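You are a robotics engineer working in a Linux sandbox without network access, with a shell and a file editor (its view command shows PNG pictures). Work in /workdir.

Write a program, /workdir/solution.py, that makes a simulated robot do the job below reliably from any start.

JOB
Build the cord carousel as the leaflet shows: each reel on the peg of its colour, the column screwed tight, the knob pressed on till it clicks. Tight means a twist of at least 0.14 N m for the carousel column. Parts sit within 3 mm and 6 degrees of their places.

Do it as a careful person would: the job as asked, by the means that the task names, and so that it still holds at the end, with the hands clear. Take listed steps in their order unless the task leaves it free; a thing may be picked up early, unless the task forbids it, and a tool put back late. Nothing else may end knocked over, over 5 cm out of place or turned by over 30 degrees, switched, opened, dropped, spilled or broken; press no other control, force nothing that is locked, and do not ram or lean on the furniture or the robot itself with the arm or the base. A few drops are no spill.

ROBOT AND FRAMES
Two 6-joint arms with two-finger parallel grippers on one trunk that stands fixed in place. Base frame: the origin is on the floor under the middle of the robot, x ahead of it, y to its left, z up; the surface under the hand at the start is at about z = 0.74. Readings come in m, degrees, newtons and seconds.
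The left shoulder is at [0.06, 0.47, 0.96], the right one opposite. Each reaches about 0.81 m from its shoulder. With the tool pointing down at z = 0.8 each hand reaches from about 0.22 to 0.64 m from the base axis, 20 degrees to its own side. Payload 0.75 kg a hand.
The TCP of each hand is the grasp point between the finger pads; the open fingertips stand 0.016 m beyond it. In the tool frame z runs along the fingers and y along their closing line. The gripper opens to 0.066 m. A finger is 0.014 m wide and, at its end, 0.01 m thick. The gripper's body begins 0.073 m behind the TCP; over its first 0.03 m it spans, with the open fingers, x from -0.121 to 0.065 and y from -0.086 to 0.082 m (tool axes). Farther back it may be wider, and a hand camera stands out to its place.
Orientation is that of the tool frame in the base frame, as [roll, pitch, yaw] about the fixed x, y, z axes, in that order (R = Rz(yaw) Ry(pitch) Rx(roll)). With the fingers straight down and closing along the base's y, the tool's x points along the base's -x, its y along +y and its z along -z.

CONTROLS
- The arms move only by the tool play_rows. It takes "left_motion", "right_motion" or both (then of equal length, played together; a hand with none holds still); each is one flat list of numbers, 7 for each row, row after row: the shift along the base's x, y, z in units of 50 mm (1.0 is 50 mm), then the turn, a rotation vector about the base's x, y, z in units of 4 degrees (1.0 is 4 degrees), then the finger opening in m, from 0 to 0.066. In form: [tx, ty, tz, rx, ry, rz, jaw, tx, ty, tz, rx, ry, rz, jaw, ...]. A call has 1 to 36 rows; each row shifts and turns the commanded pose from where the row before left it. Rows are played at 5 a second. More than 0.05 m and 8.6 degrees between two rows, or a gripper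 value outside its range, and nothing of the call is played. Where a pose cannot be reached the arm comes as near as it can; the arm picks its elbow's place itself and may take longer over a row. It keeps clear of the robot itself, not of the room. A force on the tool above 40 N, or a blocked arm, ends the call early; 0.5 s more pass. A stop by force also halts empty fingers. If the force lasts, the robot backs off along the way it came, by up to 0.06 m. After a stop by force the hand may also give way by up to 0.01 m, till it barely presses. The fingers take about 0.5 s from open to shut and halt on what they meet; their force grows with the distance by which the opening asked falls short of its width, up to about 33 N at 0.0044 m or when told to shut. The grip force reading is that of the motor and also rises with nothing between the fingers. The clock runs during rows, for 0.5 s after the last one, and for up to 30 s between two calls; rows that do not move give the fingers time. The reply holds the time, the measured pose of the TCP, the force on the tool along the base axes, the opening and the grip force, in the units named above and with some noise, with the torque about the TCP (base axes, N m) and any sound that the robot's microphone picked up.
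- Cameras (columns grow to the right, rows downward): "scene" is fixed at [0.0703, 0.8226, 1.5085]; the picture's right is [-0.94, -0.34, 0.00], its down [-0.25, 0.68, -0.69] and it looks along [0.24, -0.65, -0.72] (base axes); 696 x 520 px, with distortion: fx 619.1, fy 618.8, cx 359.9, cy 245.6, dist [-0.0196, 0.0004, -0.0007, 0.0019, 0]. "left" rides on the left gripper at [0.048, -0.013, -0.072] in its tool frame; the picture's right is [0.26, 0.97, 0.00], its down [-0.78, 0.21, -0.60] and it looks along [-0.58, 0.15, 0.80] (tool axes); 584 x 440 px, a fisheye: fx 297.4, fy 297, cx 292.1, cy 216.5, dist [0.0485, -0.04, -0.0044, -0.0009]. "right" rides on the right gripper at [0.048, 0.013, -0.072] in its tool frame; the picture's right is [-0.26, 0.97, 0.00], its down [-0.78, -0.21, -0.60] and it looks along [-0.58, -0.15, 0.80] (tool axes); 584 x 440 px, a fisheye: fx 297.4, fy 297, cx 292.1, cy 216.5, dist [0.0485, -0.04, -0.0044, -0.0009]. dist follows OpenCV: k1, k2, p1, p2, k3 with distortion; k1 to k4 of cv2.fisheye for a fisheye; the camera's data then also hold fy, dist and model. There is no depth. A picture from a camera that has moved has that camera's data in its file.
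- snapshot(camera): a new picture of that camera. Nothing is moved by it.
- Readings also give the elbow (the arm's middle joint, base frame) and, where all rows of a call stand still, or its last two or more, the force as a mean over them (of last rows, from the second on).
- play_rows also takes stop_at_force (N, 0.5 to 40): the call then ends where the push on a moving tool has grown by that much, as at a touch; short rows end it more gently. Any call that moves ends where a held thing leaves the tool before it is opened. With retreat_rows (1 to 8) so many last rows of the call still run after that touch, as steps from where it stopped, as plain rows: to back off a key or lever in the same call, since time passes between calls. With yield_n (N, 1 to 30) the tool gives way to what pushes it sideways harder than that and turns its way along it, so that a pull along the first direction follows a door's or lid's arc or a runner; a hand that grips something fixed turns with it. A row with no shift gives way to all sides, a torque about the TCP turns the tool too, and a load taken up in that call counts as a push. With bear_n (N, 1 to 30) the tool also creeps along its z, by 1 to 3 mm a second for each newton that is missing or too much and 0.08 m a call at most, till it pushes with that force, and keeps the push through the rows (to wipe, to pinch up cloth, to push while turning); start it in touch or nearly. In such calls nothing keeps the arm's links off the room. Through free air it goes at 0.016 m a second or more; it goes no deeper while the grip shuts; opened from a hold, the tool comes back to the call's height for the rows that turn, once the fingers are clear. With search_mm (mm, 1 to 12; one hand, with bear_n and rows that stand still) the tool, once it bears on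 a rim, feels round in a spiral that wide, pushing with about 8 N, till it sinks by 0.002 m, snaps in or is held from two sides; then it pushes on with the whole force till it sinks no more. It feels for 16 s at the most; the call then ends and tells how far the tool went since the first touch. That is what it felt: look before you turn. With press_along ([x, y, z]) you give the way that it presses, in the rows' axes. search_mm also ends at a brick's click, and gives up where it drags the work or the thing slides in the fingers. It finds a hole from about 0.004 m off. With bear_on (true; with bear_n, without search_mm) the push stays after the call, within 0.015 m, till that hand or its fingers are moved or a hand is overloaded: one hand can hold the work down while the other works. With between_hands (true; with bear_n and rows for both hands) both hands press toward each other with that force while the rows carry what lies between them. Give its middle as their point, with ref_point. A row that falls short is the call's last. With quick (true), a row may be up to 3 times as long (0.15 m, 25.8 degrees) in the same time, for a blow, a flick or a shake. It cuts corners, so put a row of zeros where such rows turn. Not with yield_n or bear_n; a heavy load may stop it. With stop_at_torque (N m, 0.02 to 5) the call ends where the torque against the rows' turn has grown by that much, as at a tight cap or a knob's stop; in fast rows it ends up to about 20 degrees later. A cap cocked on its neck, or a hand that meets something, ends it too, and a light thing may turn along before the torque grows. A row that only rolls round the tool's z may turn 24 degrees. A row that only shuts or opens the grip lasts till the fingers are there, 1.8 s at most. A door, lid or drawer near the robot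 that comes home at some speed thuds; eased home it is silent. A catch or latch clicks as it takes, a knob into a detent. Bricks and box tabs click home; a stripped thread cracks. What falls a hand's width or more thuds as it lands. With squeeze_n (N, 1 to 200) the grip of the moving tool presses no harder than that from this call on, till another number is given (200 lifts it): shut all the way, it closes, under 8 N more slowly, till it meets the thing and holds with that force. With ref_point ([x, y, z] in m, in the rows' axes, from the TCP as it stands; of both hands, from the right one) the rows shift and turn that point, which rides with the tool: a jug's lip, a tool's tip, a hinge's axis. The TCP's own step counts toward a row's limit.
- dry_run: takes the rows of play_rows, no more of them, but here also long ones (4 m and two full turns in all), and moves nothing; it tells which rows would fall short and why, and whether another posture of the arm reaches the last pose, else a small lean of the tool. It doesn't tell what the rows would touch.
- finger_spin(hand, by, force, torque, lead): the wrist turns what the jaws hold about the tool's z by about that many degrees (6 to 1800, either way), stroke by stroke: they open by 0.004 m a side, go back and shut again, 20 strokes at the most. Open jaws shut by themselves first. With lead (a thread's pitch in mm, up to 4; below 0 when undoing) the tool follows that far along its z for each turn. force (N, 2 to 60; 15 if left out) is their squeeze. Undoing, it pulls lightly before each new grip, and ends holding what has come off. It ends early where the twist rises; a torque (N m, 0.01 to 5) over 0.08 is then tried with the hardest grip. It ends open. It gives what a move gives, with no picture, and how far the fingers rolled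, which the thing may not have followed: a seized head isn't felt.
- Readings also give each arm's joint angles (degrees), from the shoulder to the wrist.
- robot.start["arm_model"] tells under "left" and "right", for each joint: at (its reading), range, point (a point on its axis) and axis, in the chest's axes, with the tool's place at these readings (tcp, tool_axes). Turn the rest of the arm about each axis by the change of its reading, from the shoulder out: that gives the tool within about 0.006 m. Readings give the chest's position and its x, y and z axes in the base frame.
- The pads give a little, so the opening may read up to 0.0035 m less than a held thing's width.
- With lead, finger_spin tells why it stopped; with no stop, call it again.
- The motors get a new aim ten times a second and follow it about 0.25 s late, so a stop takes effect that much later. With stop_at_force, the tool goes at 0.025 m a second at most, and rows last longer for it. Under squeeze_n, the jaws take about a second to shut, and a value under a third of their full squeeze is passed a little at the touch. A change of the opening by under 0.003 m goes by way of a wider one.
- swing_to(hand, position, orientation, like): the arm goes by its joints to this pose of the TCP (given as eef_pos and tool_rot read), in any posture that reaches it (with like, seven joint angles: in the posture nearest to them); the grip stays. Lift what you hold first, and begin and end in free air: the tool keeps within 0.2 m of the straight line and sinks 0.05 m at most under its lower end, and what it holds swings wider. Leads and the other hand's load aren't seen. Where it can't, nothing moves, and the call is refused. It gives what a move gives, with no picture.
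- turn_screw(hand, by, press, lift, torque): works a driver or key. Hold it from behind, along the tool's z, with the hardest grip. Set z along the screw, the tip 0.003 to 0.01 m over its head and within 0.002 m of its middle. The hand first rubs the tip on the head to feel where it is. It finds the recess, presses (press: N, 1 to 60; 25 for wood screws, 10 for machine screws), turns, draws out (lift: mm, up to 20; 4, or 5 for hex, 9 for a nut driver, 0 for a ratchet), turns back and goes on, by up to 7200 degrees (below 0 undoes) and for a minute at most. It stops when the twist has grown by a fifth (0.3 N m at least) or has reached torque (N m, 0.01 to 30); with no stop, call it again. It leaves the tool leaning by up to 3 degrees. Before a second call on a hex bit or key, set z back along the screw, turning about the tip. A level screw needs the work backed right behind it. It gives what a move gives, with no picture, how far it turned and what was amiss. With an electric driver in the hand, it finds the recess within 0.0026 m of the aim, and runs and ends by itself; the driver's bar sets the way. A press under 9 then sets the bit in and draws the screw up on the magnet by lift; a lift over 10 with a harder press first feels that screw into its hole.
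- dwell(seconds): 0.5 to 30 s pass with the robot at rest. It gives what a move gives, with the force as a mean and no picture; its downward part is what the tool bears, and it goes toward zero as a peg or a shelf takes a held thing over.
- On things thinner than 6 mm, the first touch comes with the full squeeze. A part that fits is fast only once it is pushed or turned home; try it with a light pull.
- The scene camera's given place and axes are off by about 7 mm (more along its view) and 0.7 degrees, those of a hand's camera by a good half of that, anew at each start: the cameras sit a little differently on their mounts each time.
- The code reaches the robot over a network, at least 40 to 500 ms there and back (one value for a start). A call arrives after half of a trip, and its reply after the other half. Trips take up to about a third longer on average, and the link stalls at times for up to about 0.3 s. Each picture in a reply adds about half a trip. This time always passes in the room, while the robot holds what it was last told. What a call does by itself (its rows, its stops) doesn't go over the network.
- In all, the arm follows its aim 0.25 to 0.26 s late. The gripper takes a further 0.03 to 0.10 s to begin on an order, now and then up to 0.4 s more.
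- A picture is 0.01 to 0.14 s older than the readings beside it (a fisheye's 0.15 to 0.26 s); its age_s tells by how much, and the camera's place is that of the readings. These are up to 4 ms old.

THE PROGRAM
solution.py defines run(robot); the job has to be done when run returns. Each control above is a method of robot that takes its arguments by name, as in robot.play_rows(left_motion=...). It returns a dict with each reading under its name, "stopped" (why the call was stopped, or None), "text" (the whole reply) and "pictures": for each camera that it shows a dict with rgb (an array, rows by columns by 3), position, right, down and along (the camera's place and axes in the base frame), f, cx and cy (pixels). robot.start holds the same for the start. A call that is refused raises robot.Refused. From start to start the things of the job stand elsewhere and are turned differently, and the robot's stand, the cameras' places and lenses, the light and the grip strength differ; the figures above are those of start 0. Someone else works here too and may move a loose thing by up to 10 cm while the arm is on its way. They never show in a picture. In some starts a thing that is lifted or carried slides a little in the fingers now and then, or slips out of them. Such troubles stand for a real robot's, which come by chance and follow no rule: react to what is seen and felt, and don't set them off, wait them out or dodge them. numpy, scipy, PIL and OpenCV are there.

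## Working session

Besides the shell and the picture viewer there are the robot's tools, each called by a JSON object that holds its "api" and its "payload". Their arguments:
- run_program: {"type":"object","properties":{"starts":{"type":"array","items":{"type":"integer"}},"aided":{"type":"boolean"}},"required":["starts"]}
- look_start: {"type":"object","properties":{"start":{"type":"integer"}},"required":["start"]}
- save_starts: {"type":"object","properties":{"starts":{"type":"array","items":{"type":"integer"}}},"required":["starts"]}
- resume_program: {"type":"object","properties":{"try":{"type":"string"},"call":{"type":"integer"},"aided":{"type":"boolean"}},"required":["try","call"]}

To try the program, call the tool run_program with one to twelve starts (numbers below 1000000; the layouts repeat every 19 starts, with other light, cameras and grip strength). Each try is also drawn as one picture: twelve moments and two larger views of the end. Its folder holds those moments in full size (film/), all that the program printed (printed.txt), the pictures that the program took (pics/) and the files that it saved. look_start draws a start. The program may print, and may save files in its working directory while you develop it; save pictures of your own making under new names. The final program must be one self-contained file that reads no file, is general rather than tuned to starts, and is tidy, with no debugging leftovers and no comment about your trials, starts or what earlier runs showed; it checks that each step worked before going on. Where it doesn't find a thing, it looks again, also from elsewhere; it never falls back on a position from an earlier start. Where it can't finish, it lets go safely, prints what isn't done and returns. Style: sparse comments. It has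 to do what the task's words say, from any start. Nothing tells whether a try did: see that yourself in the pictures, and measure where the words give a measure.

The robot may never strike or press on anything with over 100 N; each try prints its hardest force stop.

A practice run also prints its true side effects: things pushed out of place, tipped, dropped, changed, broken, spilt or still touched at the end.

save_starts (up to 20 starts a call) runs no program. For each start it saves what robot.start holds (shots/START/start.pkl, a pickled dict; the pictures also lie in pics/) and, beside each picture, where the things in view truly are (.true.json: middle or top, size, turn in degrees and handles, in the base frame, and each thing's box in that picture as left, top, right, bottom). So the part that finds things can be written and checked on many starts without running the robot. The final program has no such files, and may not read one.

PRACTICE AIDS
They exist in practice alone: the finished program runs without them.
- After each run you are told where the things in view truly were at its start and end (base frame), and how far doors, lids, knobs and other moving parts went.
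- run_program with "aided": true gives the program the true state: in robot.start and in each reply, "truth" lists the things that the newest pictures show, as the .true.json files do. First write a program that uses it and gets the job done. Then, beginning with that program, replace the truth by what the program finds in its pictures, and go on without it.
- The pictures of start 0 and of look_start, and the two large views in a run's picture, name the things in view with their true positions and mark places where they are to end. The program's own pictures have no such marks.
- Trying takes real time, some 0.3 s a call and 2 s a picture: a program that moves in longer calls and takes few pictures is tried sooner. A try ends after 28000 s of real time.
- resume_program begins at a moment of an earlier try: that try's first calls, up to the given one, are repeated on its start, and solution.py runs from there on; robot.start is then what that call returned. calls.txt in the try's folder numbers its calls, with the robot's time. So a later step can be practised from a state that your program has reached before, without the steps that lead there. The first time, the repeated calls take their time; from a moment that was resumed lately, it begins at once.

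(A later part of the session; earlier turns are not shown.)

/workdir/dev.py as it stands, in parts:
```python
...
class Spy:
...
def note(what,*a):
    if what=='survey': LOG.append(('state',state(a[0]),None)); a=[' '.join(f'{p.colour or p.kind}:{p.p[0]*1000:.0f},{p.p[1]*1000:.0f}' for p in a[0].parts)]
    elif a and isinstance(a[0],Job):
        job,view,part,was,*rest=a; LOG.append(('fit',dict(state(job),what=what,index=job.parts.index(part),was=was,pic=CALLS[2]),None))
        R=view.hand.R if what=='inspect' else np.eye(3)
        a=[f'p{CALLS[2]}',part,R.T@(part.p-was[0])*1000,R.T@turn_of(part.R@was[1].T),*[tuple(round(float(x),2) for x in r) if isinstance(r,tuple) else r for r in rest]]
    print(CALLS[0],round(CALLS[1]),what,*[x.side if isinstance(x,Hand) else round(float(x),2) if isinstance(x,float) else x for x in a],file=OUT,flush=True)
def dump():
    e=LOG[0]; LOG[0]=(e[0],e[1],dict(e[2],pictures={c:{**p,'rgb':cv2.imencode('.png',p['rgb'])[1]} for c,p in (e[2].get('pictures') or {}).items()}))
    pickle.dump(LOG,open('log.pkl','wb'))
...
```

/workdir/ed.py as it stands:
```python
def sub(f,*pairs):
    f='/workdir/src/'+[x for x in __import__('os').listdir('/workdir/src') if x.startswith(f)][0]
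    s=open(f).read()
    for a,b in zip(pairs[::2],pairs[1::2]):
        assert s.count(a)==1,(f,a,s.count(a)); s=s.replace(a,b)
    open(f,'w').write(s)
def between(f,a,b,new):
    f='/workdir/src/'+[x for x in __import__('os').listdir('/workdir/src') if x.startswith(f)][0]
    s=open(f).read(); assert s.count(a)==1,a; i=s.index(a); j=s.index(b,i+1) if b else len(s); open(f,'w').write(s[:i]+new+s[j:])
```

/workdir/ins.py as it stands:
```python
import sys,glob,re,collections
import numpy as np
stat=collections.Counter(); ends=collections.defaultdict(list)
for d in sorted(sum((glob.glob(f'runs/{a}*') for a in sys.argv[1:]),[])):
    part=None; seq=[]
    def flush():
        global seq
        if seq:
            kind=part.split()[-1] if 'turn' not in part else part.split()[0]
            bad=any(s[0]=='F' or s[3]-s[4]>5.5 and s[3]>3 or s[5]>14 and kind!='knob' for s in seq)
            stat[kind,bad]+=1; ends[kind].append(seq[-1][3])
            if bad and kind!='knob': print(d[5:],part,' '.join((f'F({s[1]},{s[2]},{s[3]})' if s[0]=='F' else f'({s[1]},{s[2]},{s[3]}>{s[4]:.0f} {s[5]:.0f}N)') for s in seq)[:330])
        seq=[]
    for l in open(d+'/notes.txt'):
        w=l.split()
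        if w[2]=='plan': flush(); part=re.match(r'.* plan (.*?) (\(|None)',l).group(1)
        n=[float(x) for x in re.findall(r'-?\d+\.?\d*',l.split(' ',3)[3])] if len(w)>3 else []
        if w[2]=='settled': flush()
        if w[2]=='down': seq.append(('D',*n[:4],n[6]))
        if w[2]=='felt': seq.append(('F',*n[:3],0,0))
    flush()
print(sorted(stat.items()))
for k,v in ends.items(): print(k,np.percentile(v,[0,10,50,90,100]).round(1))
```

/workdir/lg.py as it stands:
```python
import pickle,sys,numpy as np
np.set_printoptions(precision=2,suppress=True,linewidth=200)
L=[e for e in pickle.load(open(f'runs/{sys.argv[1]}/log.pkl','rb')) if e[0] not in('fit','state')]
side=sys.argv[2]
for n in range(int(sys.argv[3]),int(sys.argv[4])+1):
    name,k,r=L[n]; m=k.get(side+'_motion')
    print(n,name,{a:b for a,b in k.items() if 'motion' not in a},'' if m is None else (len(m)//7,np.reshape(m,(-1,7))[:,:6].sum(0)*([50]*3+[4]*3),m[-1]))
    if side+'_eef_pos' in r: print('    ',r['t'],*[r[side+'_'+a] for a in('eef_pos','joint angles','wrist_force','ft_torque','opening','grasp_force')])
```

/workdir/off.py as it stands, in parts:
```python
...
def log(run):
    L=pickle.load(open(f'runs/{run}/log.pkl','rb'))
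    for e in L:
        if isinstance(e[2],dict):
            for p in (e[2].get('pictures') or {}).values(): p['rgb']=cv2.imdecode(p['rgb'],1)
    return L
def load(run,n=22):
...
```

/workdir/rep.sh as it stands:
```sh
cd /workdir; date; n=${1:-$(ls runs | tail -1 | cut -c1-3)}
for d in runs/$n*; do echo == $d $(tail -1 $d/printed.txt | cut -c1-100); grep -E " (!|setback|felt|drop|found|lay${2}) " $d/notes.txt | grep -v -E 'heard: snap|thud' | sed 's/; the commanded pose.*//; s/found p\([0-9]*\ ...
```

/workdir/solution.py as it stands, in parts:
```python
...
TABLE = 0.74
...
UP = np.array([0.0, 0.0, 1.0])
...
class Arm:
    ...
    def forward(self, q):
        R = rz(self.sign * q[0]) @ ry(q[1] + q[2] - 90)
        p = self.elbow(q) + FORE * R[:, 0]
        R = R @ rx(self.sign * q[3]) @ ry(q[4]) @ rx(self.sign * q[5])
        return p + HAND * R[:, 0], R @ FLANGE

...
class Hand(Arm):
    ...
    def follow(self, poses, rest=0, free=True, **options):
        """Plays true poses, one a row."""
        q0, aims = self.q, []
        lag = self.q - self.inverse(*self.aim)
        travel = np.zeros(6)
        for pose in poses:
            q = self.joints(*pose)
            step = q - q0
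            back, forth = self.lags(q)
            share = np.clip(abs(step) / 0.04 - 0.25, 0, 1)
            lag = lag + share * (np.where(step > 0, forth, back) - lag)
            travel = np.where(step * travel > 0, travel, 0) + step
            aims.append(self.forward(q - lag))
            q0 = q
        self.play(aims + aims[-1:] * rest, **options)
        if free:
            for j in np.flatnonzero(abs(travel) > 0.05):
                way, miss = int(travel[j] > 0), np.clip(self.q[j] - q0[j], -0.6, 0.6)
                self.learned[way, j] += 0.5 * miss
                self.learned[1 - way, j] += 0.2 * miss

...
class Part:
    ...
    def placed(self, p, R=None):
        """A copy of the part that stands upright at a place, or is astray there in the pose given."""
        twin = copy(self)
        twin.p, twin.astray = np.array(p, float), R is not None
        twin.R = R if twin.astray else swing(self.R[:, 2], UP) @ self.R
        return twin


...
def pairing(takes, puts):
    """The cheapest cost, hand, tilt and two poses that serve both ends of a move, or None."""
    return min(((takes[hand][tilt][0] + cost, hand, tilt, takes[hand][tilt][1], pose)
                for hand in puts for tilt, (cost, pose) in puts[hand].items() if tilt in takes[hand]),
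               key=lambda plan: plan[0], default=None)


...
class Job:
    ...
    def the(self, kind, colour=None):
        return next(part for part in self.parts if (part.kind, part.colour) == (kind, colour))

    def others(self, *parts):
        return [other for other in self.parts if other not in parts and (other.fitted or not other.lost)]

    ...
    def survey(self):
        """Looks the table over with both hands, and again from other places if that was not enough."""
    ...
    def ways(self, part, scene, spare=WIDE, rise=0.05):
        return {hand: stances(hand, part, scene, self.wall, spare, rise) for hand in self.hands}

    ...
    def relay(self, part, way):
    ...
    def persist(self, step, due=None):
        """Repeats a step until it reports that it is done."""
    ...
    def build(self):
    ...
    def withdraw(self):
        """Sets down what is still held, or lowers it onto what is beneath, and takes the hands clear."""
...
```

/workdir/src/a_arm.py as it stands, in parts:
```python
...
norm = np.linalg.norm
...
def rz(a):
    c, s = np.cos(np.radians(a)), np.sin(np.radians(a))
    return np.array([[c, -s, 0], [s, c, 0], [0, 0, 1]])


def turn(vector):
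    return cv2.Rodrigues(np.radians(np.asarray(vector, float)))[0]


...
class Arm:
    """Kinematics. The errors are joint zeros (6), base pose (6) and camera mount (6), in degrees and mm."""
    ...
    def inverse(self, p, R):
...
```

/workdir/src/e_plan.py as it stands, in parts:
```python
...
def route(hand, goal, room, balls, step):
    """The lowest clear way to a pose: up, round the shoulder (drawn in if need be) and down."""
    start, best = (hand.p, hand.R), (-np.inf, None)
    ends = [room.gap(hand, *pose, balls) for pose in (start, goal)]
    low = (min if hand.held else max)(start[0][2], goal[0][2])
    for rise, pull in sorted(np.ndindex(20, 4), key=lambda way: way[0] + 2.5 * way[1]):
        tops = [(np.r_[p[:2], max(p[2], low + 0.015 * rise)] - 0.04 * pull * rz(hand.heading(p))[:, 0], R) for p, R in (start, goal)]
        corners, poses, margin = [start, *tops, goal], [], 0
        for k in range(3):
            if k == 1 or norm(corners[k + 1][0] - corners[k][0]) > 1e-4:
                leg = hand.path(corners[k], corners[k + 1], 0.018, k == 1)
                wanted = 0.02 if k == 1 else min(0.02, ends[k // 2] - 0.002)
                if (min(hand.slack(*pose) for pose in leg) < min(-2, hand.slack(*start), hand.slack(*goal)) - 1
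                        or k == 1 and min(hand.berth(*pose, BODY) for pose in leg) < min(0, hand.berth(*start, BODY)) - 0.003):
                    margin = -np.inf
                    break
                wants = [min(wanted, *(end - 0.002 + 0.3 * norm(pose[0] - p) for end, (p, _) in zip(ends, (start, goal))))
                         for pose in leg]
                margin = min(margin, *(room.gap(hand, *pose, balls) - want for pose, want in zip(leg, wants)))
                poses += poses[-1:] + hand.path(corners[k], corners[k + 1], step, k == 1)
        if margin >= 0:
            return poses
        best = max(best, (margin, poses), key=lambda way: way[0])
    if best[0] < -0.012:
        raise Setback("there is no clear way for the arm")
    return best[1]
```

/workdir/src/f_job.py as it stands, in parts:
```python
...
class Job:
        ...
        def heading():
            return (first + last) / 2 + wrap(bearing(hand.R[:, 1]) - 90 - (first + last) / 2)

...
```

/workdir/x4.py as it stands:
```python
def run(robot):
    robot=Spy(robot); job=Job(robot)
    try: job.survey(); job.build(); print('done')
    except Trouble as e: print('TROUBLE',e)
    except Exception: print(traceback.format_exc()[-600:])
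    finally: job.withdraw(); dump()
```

```bash
cd /workdir && cat > e1.py <<'E'
from ed import *
sub('e','''    for rise, pull in sorted(np.ndindex(20, 4), key=lambda way: way[0] + 2.5 * way[1]):
        tops = [(np.r_[p[:2], max(p[2], low + 0.015 * rise)] - 0.04 * pull * rz(hand.heading(p))[:, 0], R) for p, R in (start, goal)]
''','''    for rise, pull in sorted(np.ndindex(20, 5), key=lambda way: way[0] + 2.5 * way[1]):
        tops = []
        for p, R in (start, goal):
            inward = np.clip(norm((p - hand.shoulder)[:2]) - 0.35, 0, 0.04 * pull) * rz(hand.heading(p))[:, 0]
            tops.append((np.r_[p[:2], max(p[2], low + 0.015 * rise)] - inward, R))
''')
E
python e1.py; rm bad*; export OMP_NUM_THREADS=1; (for S in 300 500 700; do SEED=$S python t12.py 0; done; python t7.py 0) > j0.txt 2>&1 & (for S in 500 600 700; do SEED=$S python t12.py 1; done; python t7.py 1) > j1.txt 2>&1 & sleep 575; cat j0.txt | grep "^10 " | cut -c1-250
```

```text
10 42 gap30 rin:r0 lar:l0 red:l0 ora:l16 yel:l8 pin:r16 whi:r8 [col 2 l16] col:l0 S:l0/280 sma:r8 gre:r23 tea:l8 blu:l-20 pur:r0 bla:l30 kno:r30
```

```bash
cd /workdir; sleep 578;  grep -c . j0.txt j1.txt
```

```text
j0.txt:24
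j1.txt:24
```

```bash
cd /workdir; sleep 578;  grep -c . j0.txt j1.txt
```

```text
j0.txt:37
j1.txt:36
```

```bash
cd /workdir; sleep 300;  grep -c . j0.txt j1.txt;  grep -E "TROUBLE|SETB|Error" j0.txt j1.txt | cut -c1-400; tail -n 10 j0.txt | cut -c1-220; tail -n 9 j1.txt | cut -c1-220
```

```text
j0.txt:40
j1.txt:36
0 52 rin:l0 lar:l0 red:l8 ora:l0 yel:l0 pin:l0 whi:- [whi 0 r0] whi:l0 [blu 1 l0] col:l0 S:l0/280 sma:r30 gre:l0 tea:l0 blu:l0 pur:l8 bla:l16 kno:l23
2 51 rin:l0 lar:l0 red:r30 ora:r0 yel:l16 pin:l-10 whi:l0 [blu 1 r0] col:r0 S:l0/280 sma:r0 gre:l0 tea:r0 blu:r0 pur:r-20 bla:l16 kno:l16
4 40 rin:l0 lar:l0 red:l0 ora:l0 yel:l8 pin:l0 whi:l0 [col 1 l0] col:l0 S:l0/280 sma:r8 gre:r0 tea:r16 blu:l0 pur:r16 bla:r8 kno:l16
6 44 rin:l23 lar:l0 red:l0 ora:r23 yel:l0 pin:r0 whi:r23 [col 3 l23] col:l0 S:l0/280 sma:r16 gre:l8 tea:l16 blu:l8 pur:r30 bla:r16 kno:l0
8 48 rin:l8 [bla 2 l-20] lar:l0 red:l0 ora:l-10 yel:l0 pin:r0 whi:l-20 col:l42(10.7) S:l0/280 sma:r16 gre:r0 tea:r8 blu:r23 pur:r30 bla:l0 kno:l23
10 47 rin:r16 lar:l0 red:r8 ora:l-10 yel:l16 pin:r0 whi:r0 col:l0 S:l0/280 sma:r16 gre:l23 tea:l-10 blu:l0 pur:l0 bla:r-10 kno:r16
12 42 rin:l16 lar:l0 red:l0 ora:l0 yel:- [yel 1 r0] yel:l8 pin:l0 whi:l0 col:l16 S:l0/280 sma:l16 gre:l0 tea:r23 blu:l0 pur:l0 bla:l0 kno:l0
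14 48 rin:l0 lar:l8 red:l8 ora:l0 yel:l0 pin:l0 whi:l23 [col 2 l16] col:l0 S:l0/280 sma:- [sma 13 r30 B1] [pur 8 r0] sma:- [sma 9 r30] sma:l16 gre:l23 tea:l0 blu:l0 pur:r36(6.8) bla:r42(9.4) kno:l23
16 31 rin:l0 lar:l0 red:r0 ora:l0 yel:r8 pin:l-10 whi:l8 col:r0 S:l0/280 sma:r0 gre:l8 tea:l0 blu:r0 pur:r0 bla:r8 kno:r16
18 54 rin:l8 lar:l0 red:l-10 ora:r0 yel:l-10 pin:l0 whi:l0 [tea 1 l-10] [col 1 l8] col:l0 S:l0/280 sma:r23 gre:r30 tea:l0 blu:r8 pur:l8 bla:l0 kno:l16
1 35 rin:l0 lar:l0 red:r16 ora:r8 yel:l8 pin:l0 whi:l0 col:r42(9.5) S:l0/280 sma:r30 gre:r16 tea:r16 blu:l8 pur:- [pur 0 r0] pur:l0 bla:l0 kno:l23
3 49 rin:l8 lar:l0 red:l8 ora:l0 yel:l0 pin:l0 whi:l16 [gre 0 l0] col:l0 S:l0/280 sma:l42(10.6) [sma 3 r16] sma:l8 gre:l0 tea:l0 blu:r47(11.6) [blu 0 r0] blu:l0 pur:r36(7.1) bla:l0 kno:l23
5 66 rin:l0 lar:l0 red:l0 ora:l0 yel:r16 pin:r8 whi:l0 [gre 0 l0] [col 3 l23] col:l0 S:l0/280 sma:r30 gre:l0 tea:l0 blu:l16 pur:l30(6.3) bla:l-10 kno:l36(7.7)
7 48 rin:l42(13.1) lar:l0 red:l-10 ora:l0 yel:l0 pin:l16 whi:l0 col:l23 S:l0/280 sma:r42(9.7) gre:l-10 tea:l0 blu:l16 pur:r47(16.7) [pur 0 r0] pur:l0 bla:l0 kno:l23
9 50 rin:l8 [kno 7 l30] lar:l8 red:l8 ora:r23 yel:l8 pin:r30 whi:l0 col:r23 S:l0/280 sma:r23 gre:r23 tea:l8 blu:r23 pur:- [pur 4 r0] pur:l16 bla:l0 kno:l8
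11 40 rin:l0 lar:l0 red:l0 ora:l0 yel:l0 pin:l0 whi:l0 col:l16 S:l0/280 sma:r36(7.0) gre:- [gre 0 r0] gre:l0 tea:l16 blu:r23 pur:l0 bla:l23 kno:l-10
13 38 rin:l23 lar:l8 red:l8 ora:r0 yel:l8 pin:r8 whi:r0 col:r0 S:r0/280 sma:r0 gre:l0 tea:l8 blu:l23 pur:r8 bla:r16 kno:l16
15 65 rin:l8 [bla 0 l0] lar:l0 red:l30(6.5) ora:l0 yel:l0 pin:l16 whi:l0 col:l0 S:l0/280 sma:r42(11.6) gre:l8 tea:- [tea 8 r36] tea:l8 blu:l0 pur:l0 bla:l0 kno:l23
17 41 rin:l36(8.3) lar:l16 red:l0 ora:r8 yel:l30(8.4) pin:l16 whi:r30 col:l16 S:l23/100 sma:r23 gre:r16 tea:l30 blu:r42(9.1) pur:r23 bla:l16 kno:l16
```

```bash
cd /workdir && cat > x10.py <<'E'
def exile(job,part):
    for hand in job.hands[::-1] if part.p[1]<0 else job.hands:
      for a in (45,40,50,35,30,25,20,15,10,5,0):
        for d in (.732,.725):
            p=np.r_[(hand.shoulder+d*rz(hand.sign*a)[:,0])[:2],TABLE]
            if p[0]>.67 or min(norm(p-h.shoulder*[1,1,0]-TABLE*UP) for h in job.hands)<d-.001 and a>40 or any(norm(p-o.p)<o.radius+part.radius+.04 for o in job.others(part)): continue
            wall=job.wall; job.wall=max(wall,p[0]+part.radius+.01)
            there=part.placed(p); plan=pairing(job.ways(part,job.parts),job.ways(there,job.others(part)+[there]))
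            if plan and plan[2]>=42:
                note('drop','exile',str(part),p*1000,d,plan[1],plan[2]); job.relay(part,(0,there,[],plan)); return True
            job.wall=wall
    return True
def run(robot):
    robot=Spy(robot); job=Job(robot)
    try:
        job.survey()
        for part in (job.the('ring'),job.the('knob'),job.the('reel','red')): job.persist(lambda:exile(job,part))
        job.build(); print('done')
    except Trouble as e: print('TROUBLE',e)
    except Exception: print(traceback.format_exc()[-600:])
    finally: job.withdraw(); dump()
E
cat src/*.py dev.py x10.py > solution.py
```

```text
(no output)
```

{"api": "run_program", "payload": {"starts": [3,8,9,17], "aided": true}}

```text
start 3: the program ran to its end; ended at 931 s after 521 calls; force stops 0; side effects: none; picture: runs/024_start3/film.png
truly, at the start (base frame, m): carousel foot middle [0.423, 0.195, 0.775], turned -101.0 degrees; thrust ring middle [0.638, 0.338, 0.745], turned 92.0 degrees; large turntable middle [0.592, 0.509, 0.757], turned 175.0 degrees; satin cord reel middle [0.401, -0.062, 0.763], turned -85.0 degrees; satin cord reel middle [0.26, 0.199, 0.763], turned -25.0 degrees; satin cord reel middle [0.359, 0.491, 0.763], turned -58.0 degrees; satin cord reel middle [0.324, -0.173, 0.763], turned -105.0 degrees; satin cord reel middle [0.441, 0.431, 0.763], turned -5.0 degrees; small turntable middle [0.535, -0.058, 0.757], turned 90.0 degrees; satin cord reel middle [0.337, 0.055, 0.763], turned -78.0 degrees; satin cord reel middle [0.351, 0.605, 0.763], turned 15.0 degrees; satin cord reel middle [0.445, -0.239, 0.763], turned -167.0 degrees; satin cord reel middle [0.297, 0.389, 0.763], turned 0.0 degrees; satin cord reel middle [0.314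, -0.074, 0.763], turned -35.0 degrees; carousel column middle [0.446, 0.326, 0.787], turned 95.0 degrees; carousel knob middle [0.642, 0.144, 0.761], turned 45.0 degrees
truly, at the end (base frame, m): carousel foot middle [0.423, 0.195, 0.775], turned -101.0 degrees; large turntable middle [0.424, 0.195, 0.789], turned 138.0 degrees; satin cord reel middle [0.466, 0.241, 0.803], turned -57.0 degrees; satin cord reel middle [0.393, 0.249, 0.803], turned -4.0 degrees; satin cord reel middle [0.362, 0.182, 0.803], turned -119.0 degrees; small turntable middle [0.423, 0.195, 0.87], turned 65.0 degrees; satin cord reel middle [0.48, 0.169, 0.884], turned -32.0 degrees; satin cord reel middle [0.465, 0.241, 0.884], turned -40.0 degrees; satin cord reel middle [0.393, 0.25, 0.884], turned -83.0 degrees; satin cord reel middle [0.361, 0.182, 0.884], turned -37.0 degrees; satin cord reel middle [0.416, 0.132, 0.884], turned -13.0 degrees; carousel knob middle [0.423, 0.195, 0.899], turned 39.0 degrees
done

start 8: the program ran to its end; ended at 1210 s after 534 calls; force stops 1, the hardest at 40 N; side effects: none; picture: runs/024_start8/film.png
truly, at the start (base frame, m): carousel foot middle [0.36, 0.052, 0.775], turned -88.0 degrees; thrust ring middle [0.541, 0.107, 0.745], turned -114.0 degrees; large turntable middle [0.52, 0.264, 0.757], turned 84.0 degrees; satin cord reel middle [0.243, -0.169, 0.763], turned -147.0 degrees; satin cord reel middle [0.233, 0.131, 0.763], turned -170.0 degrees; satin cord reel middle [0.236, 0.376, 0.763], turned -167.0 degrees; satin cord reel middle [0.248, -0.265, 0.763], turned -9.0 degrees; satin cord reel middle [0.351, 0.259, 0.763], turned 68.0 degrees; small turntable middle [0.536, -0.217, 0.757],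 turned -80.0 degrees; satin cord reel middle [0.302, -0.075, 0.763], turned -85.0 degrees; satin cord reel middle [0.329, 0.44, 0.763], turned -69.0 degrees; satin cord reel middle [0.374, -0.152, 0.763], turned 11.0 degrees; satin cord reel middle [0.266, 0.234, 0.763], turned 46.0 degrees; satin cord reel middle [0.363, -0.363, 0.763], turned -98.0 degrees; carousel column middle [0.62, 0.002, 0.787], turned 85.0 degrees; carousel knob middle [0.559, 0.039, 0.761], turned -8.0 degrees
truly, at the end (base frame, m): carousel foot middle [0.36, 0.052, 0.775], turned -88.0 degrees; large turntable middle [0.36, 0.052, 0.789], turned 58.0 degrees; satin cord reel middle [0.408, 0.092, 0.803], turned 175.0 degrees; satin cord reel middle [0.336, 0.111, 0.803], turned 172.0 degrees; satin cord reel middle [0.297, 0.048, 0.803], turned 24.0 degrees; small turntable middle [0.36, 0.052, 0.87], turned -42.0 degrees; satin cord reel middle [0.319, 0.005, 0.884], turned -65.0 degrees; satin cord reel middle [0.392, -0.002, 0.884], turned -65.0 degrees; satin cord reel middle [0.422, 0.065, 0.884], turned 60.0 degrees; satin cord reel middle [0.366, 0.114, 0.884], turned 26.0 degrees; satin cord reel middle [0.303, 0.077, 0.884], turned -6.0 degrees; carousel knob middle [0.36, 0.052, 0.899], turned -21.0 degrees
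done

start 9: the program ran to its end; ended at 1158 s after 611 calls; force stops 0; side effects: none; picture: runs/024_start9/film.png
truly, at the start (base frame, m): carousel foot middle [0.46, 0.05, 0.775], turned -90.0 degrees; thrust ring middle [0.331, 0.041, 0.745], turned -164.0 degrees; large turntable middle [0.627, 0.254, 0.757], turned 8.0 degrees; satin cord reel middle [0.431, -0.375, 0.763], turned -92.0 degrees; satin cord reel middle [0.322, 0.238, 0.763], turned -41.0 degrees; satin cord reel middle [0.408, 0.321, 0.763], turned -156.0 degrees; satin cord reel middle [0.358, -0.177, 0.763], turned 148.0 degrees; satin cord reel middle [0.45, 0.216, 0.763], turned 71.0 degrees; small turntable middle [0.619, -0.294, 0.757], turned -151.0 degrees; satin cord reel middle [0.358, -0.094, 0.763], turned -32.0 degrees; satin cord reel middle [0.519, 0.458, 0.763], turned 99.0 degrees; satin cord reel middle [0.451, -0.101, 0.763], turned -29.0 degrees; satin cord reel middle [0.387, 0.415, 0.763], turned -51.0 degrees; satin cord reel middle [0.36, -0.294, 0.763], turned -67.0 degrees; carousel column middle [0.59, -0.059, 0.787], turned 94.0 degrees; carousel knob middle [0.616, 0.062, 0.761], turned 128.0 degrees
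truly, at the end (base frame, m): carousel foot middle [0.46, 0.05, 0.775], turned -90.0 degrees; large turntable middle [0.46, 0.05, 0.789], turned -11.0 degrees; satin cord reel middle [0.447, -0.012, 0.803], turned -50.0 degrees; satin cord reel middle [0.515, 0.019, 0.803], turned -62.0 degrees; satin cord reel middle [0.398, 0.042, 0.803], turned 40.0 degrees; small turntable middle [0.46, 0.05, 0.87], turned -114.0 degrees; satin cord reel middle [0.402, 0.075, 0.884], turned -3.0 degrees; satin cord reel middle [0.418, 0.003, 0.884], turned 52.0 degrees; satin cord reel middle [0.491, -0.004, 0.884], turned -39.0 degrees; satin cord reel middle [0.521, 0.064, 0.884], turned -76.0 degrees; satin cord reel middle [0.466, 0.113, 0.884], turned -109.0 degrees; carousel knob middle [0.46, 0.05, 0.899], turned 57.0 degrees
done

start 17: the program ran to its end; ended at 1096 s after 649 calls; force stops 0; side effects: none; picture: runs/024_start17/film.png
truly, at the start (base frame, m): carousel foot middle [0.492, 0.017, 0.775], turned -95.0 degrees; thrust ring middle [0.624, 0.042, 0.745], turned -154.0 degrees; large turntable middle [0.578, 0.241, 0.757], turned -72.0 degrees; satin cord reel middle [0.356, -0.161, 0.763], turned -74.0 degrees; satin cord reel middle [0.348, 0.168, 0.763], turned 88.0 degrees; satin cord reel middle [0.406, 0.357, 0.763], turned 71.0 degrees; satin cord reel middle [0.496, -0.284, 0.763], turned 35.0 degrees; satin cord reel middle [0.365, 0.457, 0.763], turned -107.0 degrees; small turntable middle [0.644, -0.188, 0.757], turned 1.0 degrees; satin cord reel middle [0.356, -0.036, 0.763], turned 133.0 degrees; satin cord reel middle [0.542, 0.449, 0.763], turned 123.0 degrees; satin cord reel middle [0.436, -0.173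, 0.763], turned 21.0 degrees; satin cord reel middle [0.367, 0.277, 0.763], turned 32.0 degrees; satin cord reel middle [0.409, -0.253, 0.763], turned -9.0 degrees; carousel column middle [0.326, 0.102, 0.787], turned -159.0 degrees; carousel knob middle [0.412, 0.199, 0.761], turned 29.0 degrees
truly, at the end (base frame, m): carousel foot middle [0.492, 0.017, 0.775], turned -94.0 degrees; large turntable middle [0.492, 0.018, 0.789], turned -94.0 degrees; satin cord reel middle [0.429, 0.023, 0.803], turned -58.0 degrees; satin cord reel middle [0.468, -0.04, 0.803], turned 119.0 degrees; satin cord reel middle [0.539, -0.023, 0.803], turned 31.0 degrees; satin cord reel middle [0.545, 0.051, 0.803], turned 87.0 degrees; small turntable middle [0.491, 0.017, 0.87], turned 23.0 degrees; satin cord reel middle [0.515, -0.042, 0.884], turned 123.0 degrees; satin cord reel middle [0.554, 0.022, 0.884], turned 46.0 degrees; satin cord reel middle [0.506, 0.078, 0.884], turned 20.0 degrees; satin cord reel middle [0.438, 0.049, 0.884], turned 40.0 degrees; satin cord reel middle [0.444, -0.025, 0.884], turned 9.0 degrees; carousel knob middle [0.492, 0.017, 0.899], turned 9.0 degrees
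done
```

```bash
cd /workdir && bash rep.sh 024 | cut -c1-110 | grep -v -E "held thing left|torque grew|it sank"; python ins.py 024; grep -B9 -A6 "passed its limit" runs/024_start8/notes.txt | cut -c1-150; grep -h " plan " runs/024*/notes.txt | grep -E "4[27]\)|52\)|None" | cut -c1-80
```

```text
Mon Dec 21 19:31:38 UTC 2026
== runs/024_start17 done
49 88 drop exile ring [653.9  54.2 740. ] 0.72 left 47
493 836 felt right [0.1 0.  1.2]
472 790 twists [ 0.  25.4 46.6]
== runs/024_start3 done
49 92 drop exile ring [659.6  50.1 740. ] 0.73 left 52
344 637 twists [ 0.  36.2 39.2 50. ]
== runs/024_start8 done
218 498 ! play_rows stopped in row 8 (left hand): the force on the tool passed its limit at 40 N (the readings
219 500 left arm was held up: stopped in row 8 (left hand): the force on the tool passed its limit at 40 N (th
529 1197 felt left [-0.5  0.1  1. ]
367 839 twists [ 0.  30.1 30.  30.  30.  34.  32.  36.  40. ]
== runs/024_start9 done
49 97 drop exile knob [659.6  50.1 740. ] 0.73 left 47
520 986 purple reel GONE
526 998 found p122 purple reel [87.6  1.1 -0. ] 0.0 False
419 794 twists [ 0.  26.3 28.6 28.9 34.  33.7 37.  29.5 40.7]
024_start17 small turntable (0.6,0.7,35.8>31 -1N) (0.9,0.7,35.5>26 9N) F(0.1,0.0,1.2)
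024_start8 white reel (0.9,-2.6,25.9>20 6N) (1.4,-1.9,19.6>16 3N) (1.3,-1.4,12.6>10 3N) (1.4,-1.9,6.5>3 3N) (1.4,-1.8,0.8>-2 5N)
024_start9 pink reel (0.1,0.8,24.9>21 6N) (1.3,2.4,24.3>15 10N)
024_start9 pink reel (-1.2,0.9,24.5>23 3N) (-0.8,1.0,17.1>14 2N) (-1.0,1.2,11.6>7 3N) (0.6,3.0,7.7>2 3N) (-1.2,0.9,-0.1>-2 1N)
024_start9 blue reel (0.9,0.9,23.1>18 4N) (-0.3,0.2,10.3>13 4N) (1.8,0.7,6.1>0 4N) (1.8,0.8,1.9>-2 7N)
024_start9 purple reel (0.8,-0.3,26.6>21 2N) (0.5,0.4,15.8>17 4N) (0.3,1.2,4.4>6 3N) (0.7,0.6,-1.5>-2 7N)
[(('column', False), 4), (('knob', False), 2), (('knob', True), 2), (('large', False), 4), (('reel', False), 36), (('reel', True), 5), (('ring', False), 4), (('small', False), 3), (('small', True), 1)]
ring [-0.1  0.   0.4  0.6  0.6]
large [0.1 0.2 0.3 0.4 0.4]
reel [-1.5 -1.1  0.   1.6 24.3]
column [0.3 0.4 0.8 1.5 1.7]
small [0.3 0.5 1.2 1.2 1.2]
knob [-0.2  0.2  1.1  1.2  1.2]
206 469 down left [ 1.4 -1.9  6.5] 3 [0.1, -1.1, 3.4]
207 470 down left [ 1.4 -1.8  0.8] -2 [4.1, -5.4, 5.3]
210 475 sight p64 white reel [1.5 0.4 0. ] [0. 0. 0.] (0.8, 192.0)
210 475 plan column (10.0, 'left', 42)
212 487 sight p65 column [-0.5  0.6  0. ] [0. 0. 0.] (0.66, 139.0)
214 490 sight p66 column [ 0.4 -0.5  0. ] [0. 0. 0.] (0.6, 216.0)
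214 490 grasp left [-0.6  0.2 -1.3]
215 492 shut left 10.5
217 494 inspect p67 column [-1.  -0.6  0.8] [-0.  -0.3  0. ] (0.64, 0.6)
218 498 ! play_rows stopped in row 8 (left hand): the force on the tool passed its limit at 40 N (the readings are from after the stop); the commanded
219 500 setback the left arm was held up: stopped in row 8 (left hand): the force on the tool passed its limit at 40 N (the readings are from after th
221 502 inspect p68 column [-0.1  0.1  0.3] [ 0.1  0.  -0.1] (0.67, 0.63)
223 506 set left [-1.1  0.3  0. ]
226 511 sight p69 column [-0.3  0.8  0. ] [0. 0. 0.] (0.67, 132.0)
226 511 plan column (7.7, 'right', 36)
229 527 sight p70 column [-0.7  0.2  0. ] [0. 0. 0.] (0.59, 150.0)
231 530 sight p71 column [0.5 0.2 0. ] [0. 0. 0.] (0.68, 212.0)
65 140 plan ring (17.0, 'left', 52)
174 321 plan pink reel None
541 909 plan blue reel (11.4, 'right', 42)
64 148 plan ring (15.4, 'left', 52)
414 754 plan blue reel None
210 475 plan column (10.0, 'left', 42)
547 1032 plan black reel None
```

```bash
cd /workdir && python lg.py 024_start8 left 216 219; python - <<'E'
from off import *
L=[e for e in pickle.load(open('runs/024_start8/log.pkl','rb')) if e[0] not in('fit','state')]
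a=Arm('left'); r=L[217][2]; p=np.array(r['left_eef_pos']); R=Rotation.from_euler('xyz',r['left_tool_rot'],degrees=True).as_matrix()
for row in np.reshape(L[218][1]['left_motion'],(-1,7)):
    p=p+row[:3]*.05; R=turn(row[3:6]*4)@R; print(p*1000,a.inverse(p,R).round())
print(L[218][2]['text'][:400])
E
```

```text
216 play_rows {} (4, array([ 3.06, -2.7 , 46.8 , -1.58, -1.89, -0.08]), 0.0)
     494.3 [0.6185, 0.0027, 0.8424] [39.5, 62.9, 0.0, 38.5, 2.9, 34.2, -0.6] [3.2, -2.2, -6.3] [-0.19, -0.16, 0.01] 0.0105 32.4
217 snapshot {'camera': 'left'} 
218 play_rows {} (22, array([-281.51,   51.74,   38.47,    4.79,   -0.89,  -36.23]), 0.0)
     498.3 [0.6003, 0.0008, 0.9162] [40.1, 55.0, 0.0, 39.0, 4.5, 42.9, -3.2] [-11.5, 10.1, -0.5] [-0.06, 0.04, 0.0] 0.0105 32.1
219 swing_to {'hand': 'left', 'position': [0.6019533909832444, -0.0024916600866231042, 0.9422764233433079], 'orientation': [-176.61284796800678, 45.696532535500204, 140.10865596052489]} 
     499.5 [0.601, 0.0006, 0.9114] [40.1, 55.6, 0.0, 38.7, 4.6, 42.9, -3.1] [17.0, -14.0, -0.5] [0.2, 0.12, 0.0] 0.0105 32.4Traceback (most recent call last):
  File "<stdin>", line 3, in <module>
KeyError: 'left_eef_pos'
```

```bash
cd /workdir && python - <<'E'
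from off import *
L=[e for e in pickle.load(open('runs/024_start8/log.pkl','rb')) if e[0] not in('fit','state')]
a=Arm('left'); r=L[216][2]; p=np.array(r['left_eef_pos']); R=Rotation.from_euler('xyz',r['left_tool_rot'],degrees=True).as_matrix()
for row in np.reshape(L[218][1]['left_motion'],(-1,7))[:12]:
    p=p+row[:3]*.05; R=turn(row[3:6]*4)@R; print((p*1000).round(),a.inverse(p,R).round())
print(L[218][2]['text'][:300])
E
sed -n '/2[01][0-9]/p' runs/024_start8/calls.txt | sed -n '1,2p' | cut -c1-200; ls runs/024_start8/film
```

```text
[618.   3. 860.] [39. 61. 38.  3. 36. -1.]
[616.   4. 887.] [39. 59. 37.  3. 39. -1.]
[615.   5. 915.] [39. 57. 36.  3. 43. -1.]
[614.   6. 904.] [39. 60. 32.  3. 46. -1.]
[614.   6. 904.] [39. 60. 32.  3. 46. -1.]
[601.   5. 931.] [40. 53. 41.  4. 42. -2.]
[583.   5. 930.] [41. 49. 49.  6. 38. -5.]
[561.   5. 929.] [42. 44. 58.  8. 35. -8.]
[536.   6. 927.] [ 43.  40.  66.  11.  31. -13.]
[509.   8. 925.] [ 44.  36.  73.  15.  28. -18.]
[481.  11. 923.] [ 45.  32.  81.  20.  25. -25.]
[454.  16. 921.] [ 46.  28.  87.  25.  23. -33.]
t: 498.3
left_eef_pos: [0.6003, 0.0008, 0.9162]
left_tool_rot: [-176.7, 43.2, 140.2]
left_wrist_force: [-11.5, 10.1, -0.5]
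left_ft_torque: [-0.06, 0.04, 0.0]
left_opening: 0.0105
left_grasp_force: 32.1
left_joint angles: [40.1, 55.0, 0.0, 39.0, 4.5, 42.9, -3.2]
left_elbow: [0.2711, 0.2897, 1.0837]
r
74 204.1 s play_rows
75 204.5 s snapshot
00_0s.png
01_32s.png
02_82s.png
03_115s.png
04_211s.png
05_268s.png
06_385s.png
07_487s.png
08_693s.png
09_859s.png
10_1122s.png
11_1210s.png
```

```bash
cd /workdir && cat > e1.py <<'E'
from ed import *
sub('b','''            aims.append(self.forward(q - lag))
''','''            rows = int(7 * abs(step[2]) / max(min(q[2], q0[2]) - 20, 10)) + 1
            aims += [self.forward(q - lag - step * k / rows) for k in range(rows)[::-1]]
''','''"""Plays true poses, one a row."""''','''"""Plays true poses, one a row, but with more rows where the elbow is nearly straight."""''')
E
python e1.py; cat src/*.py dev.py x4.py > solution.py
```

```text
(no output)
```

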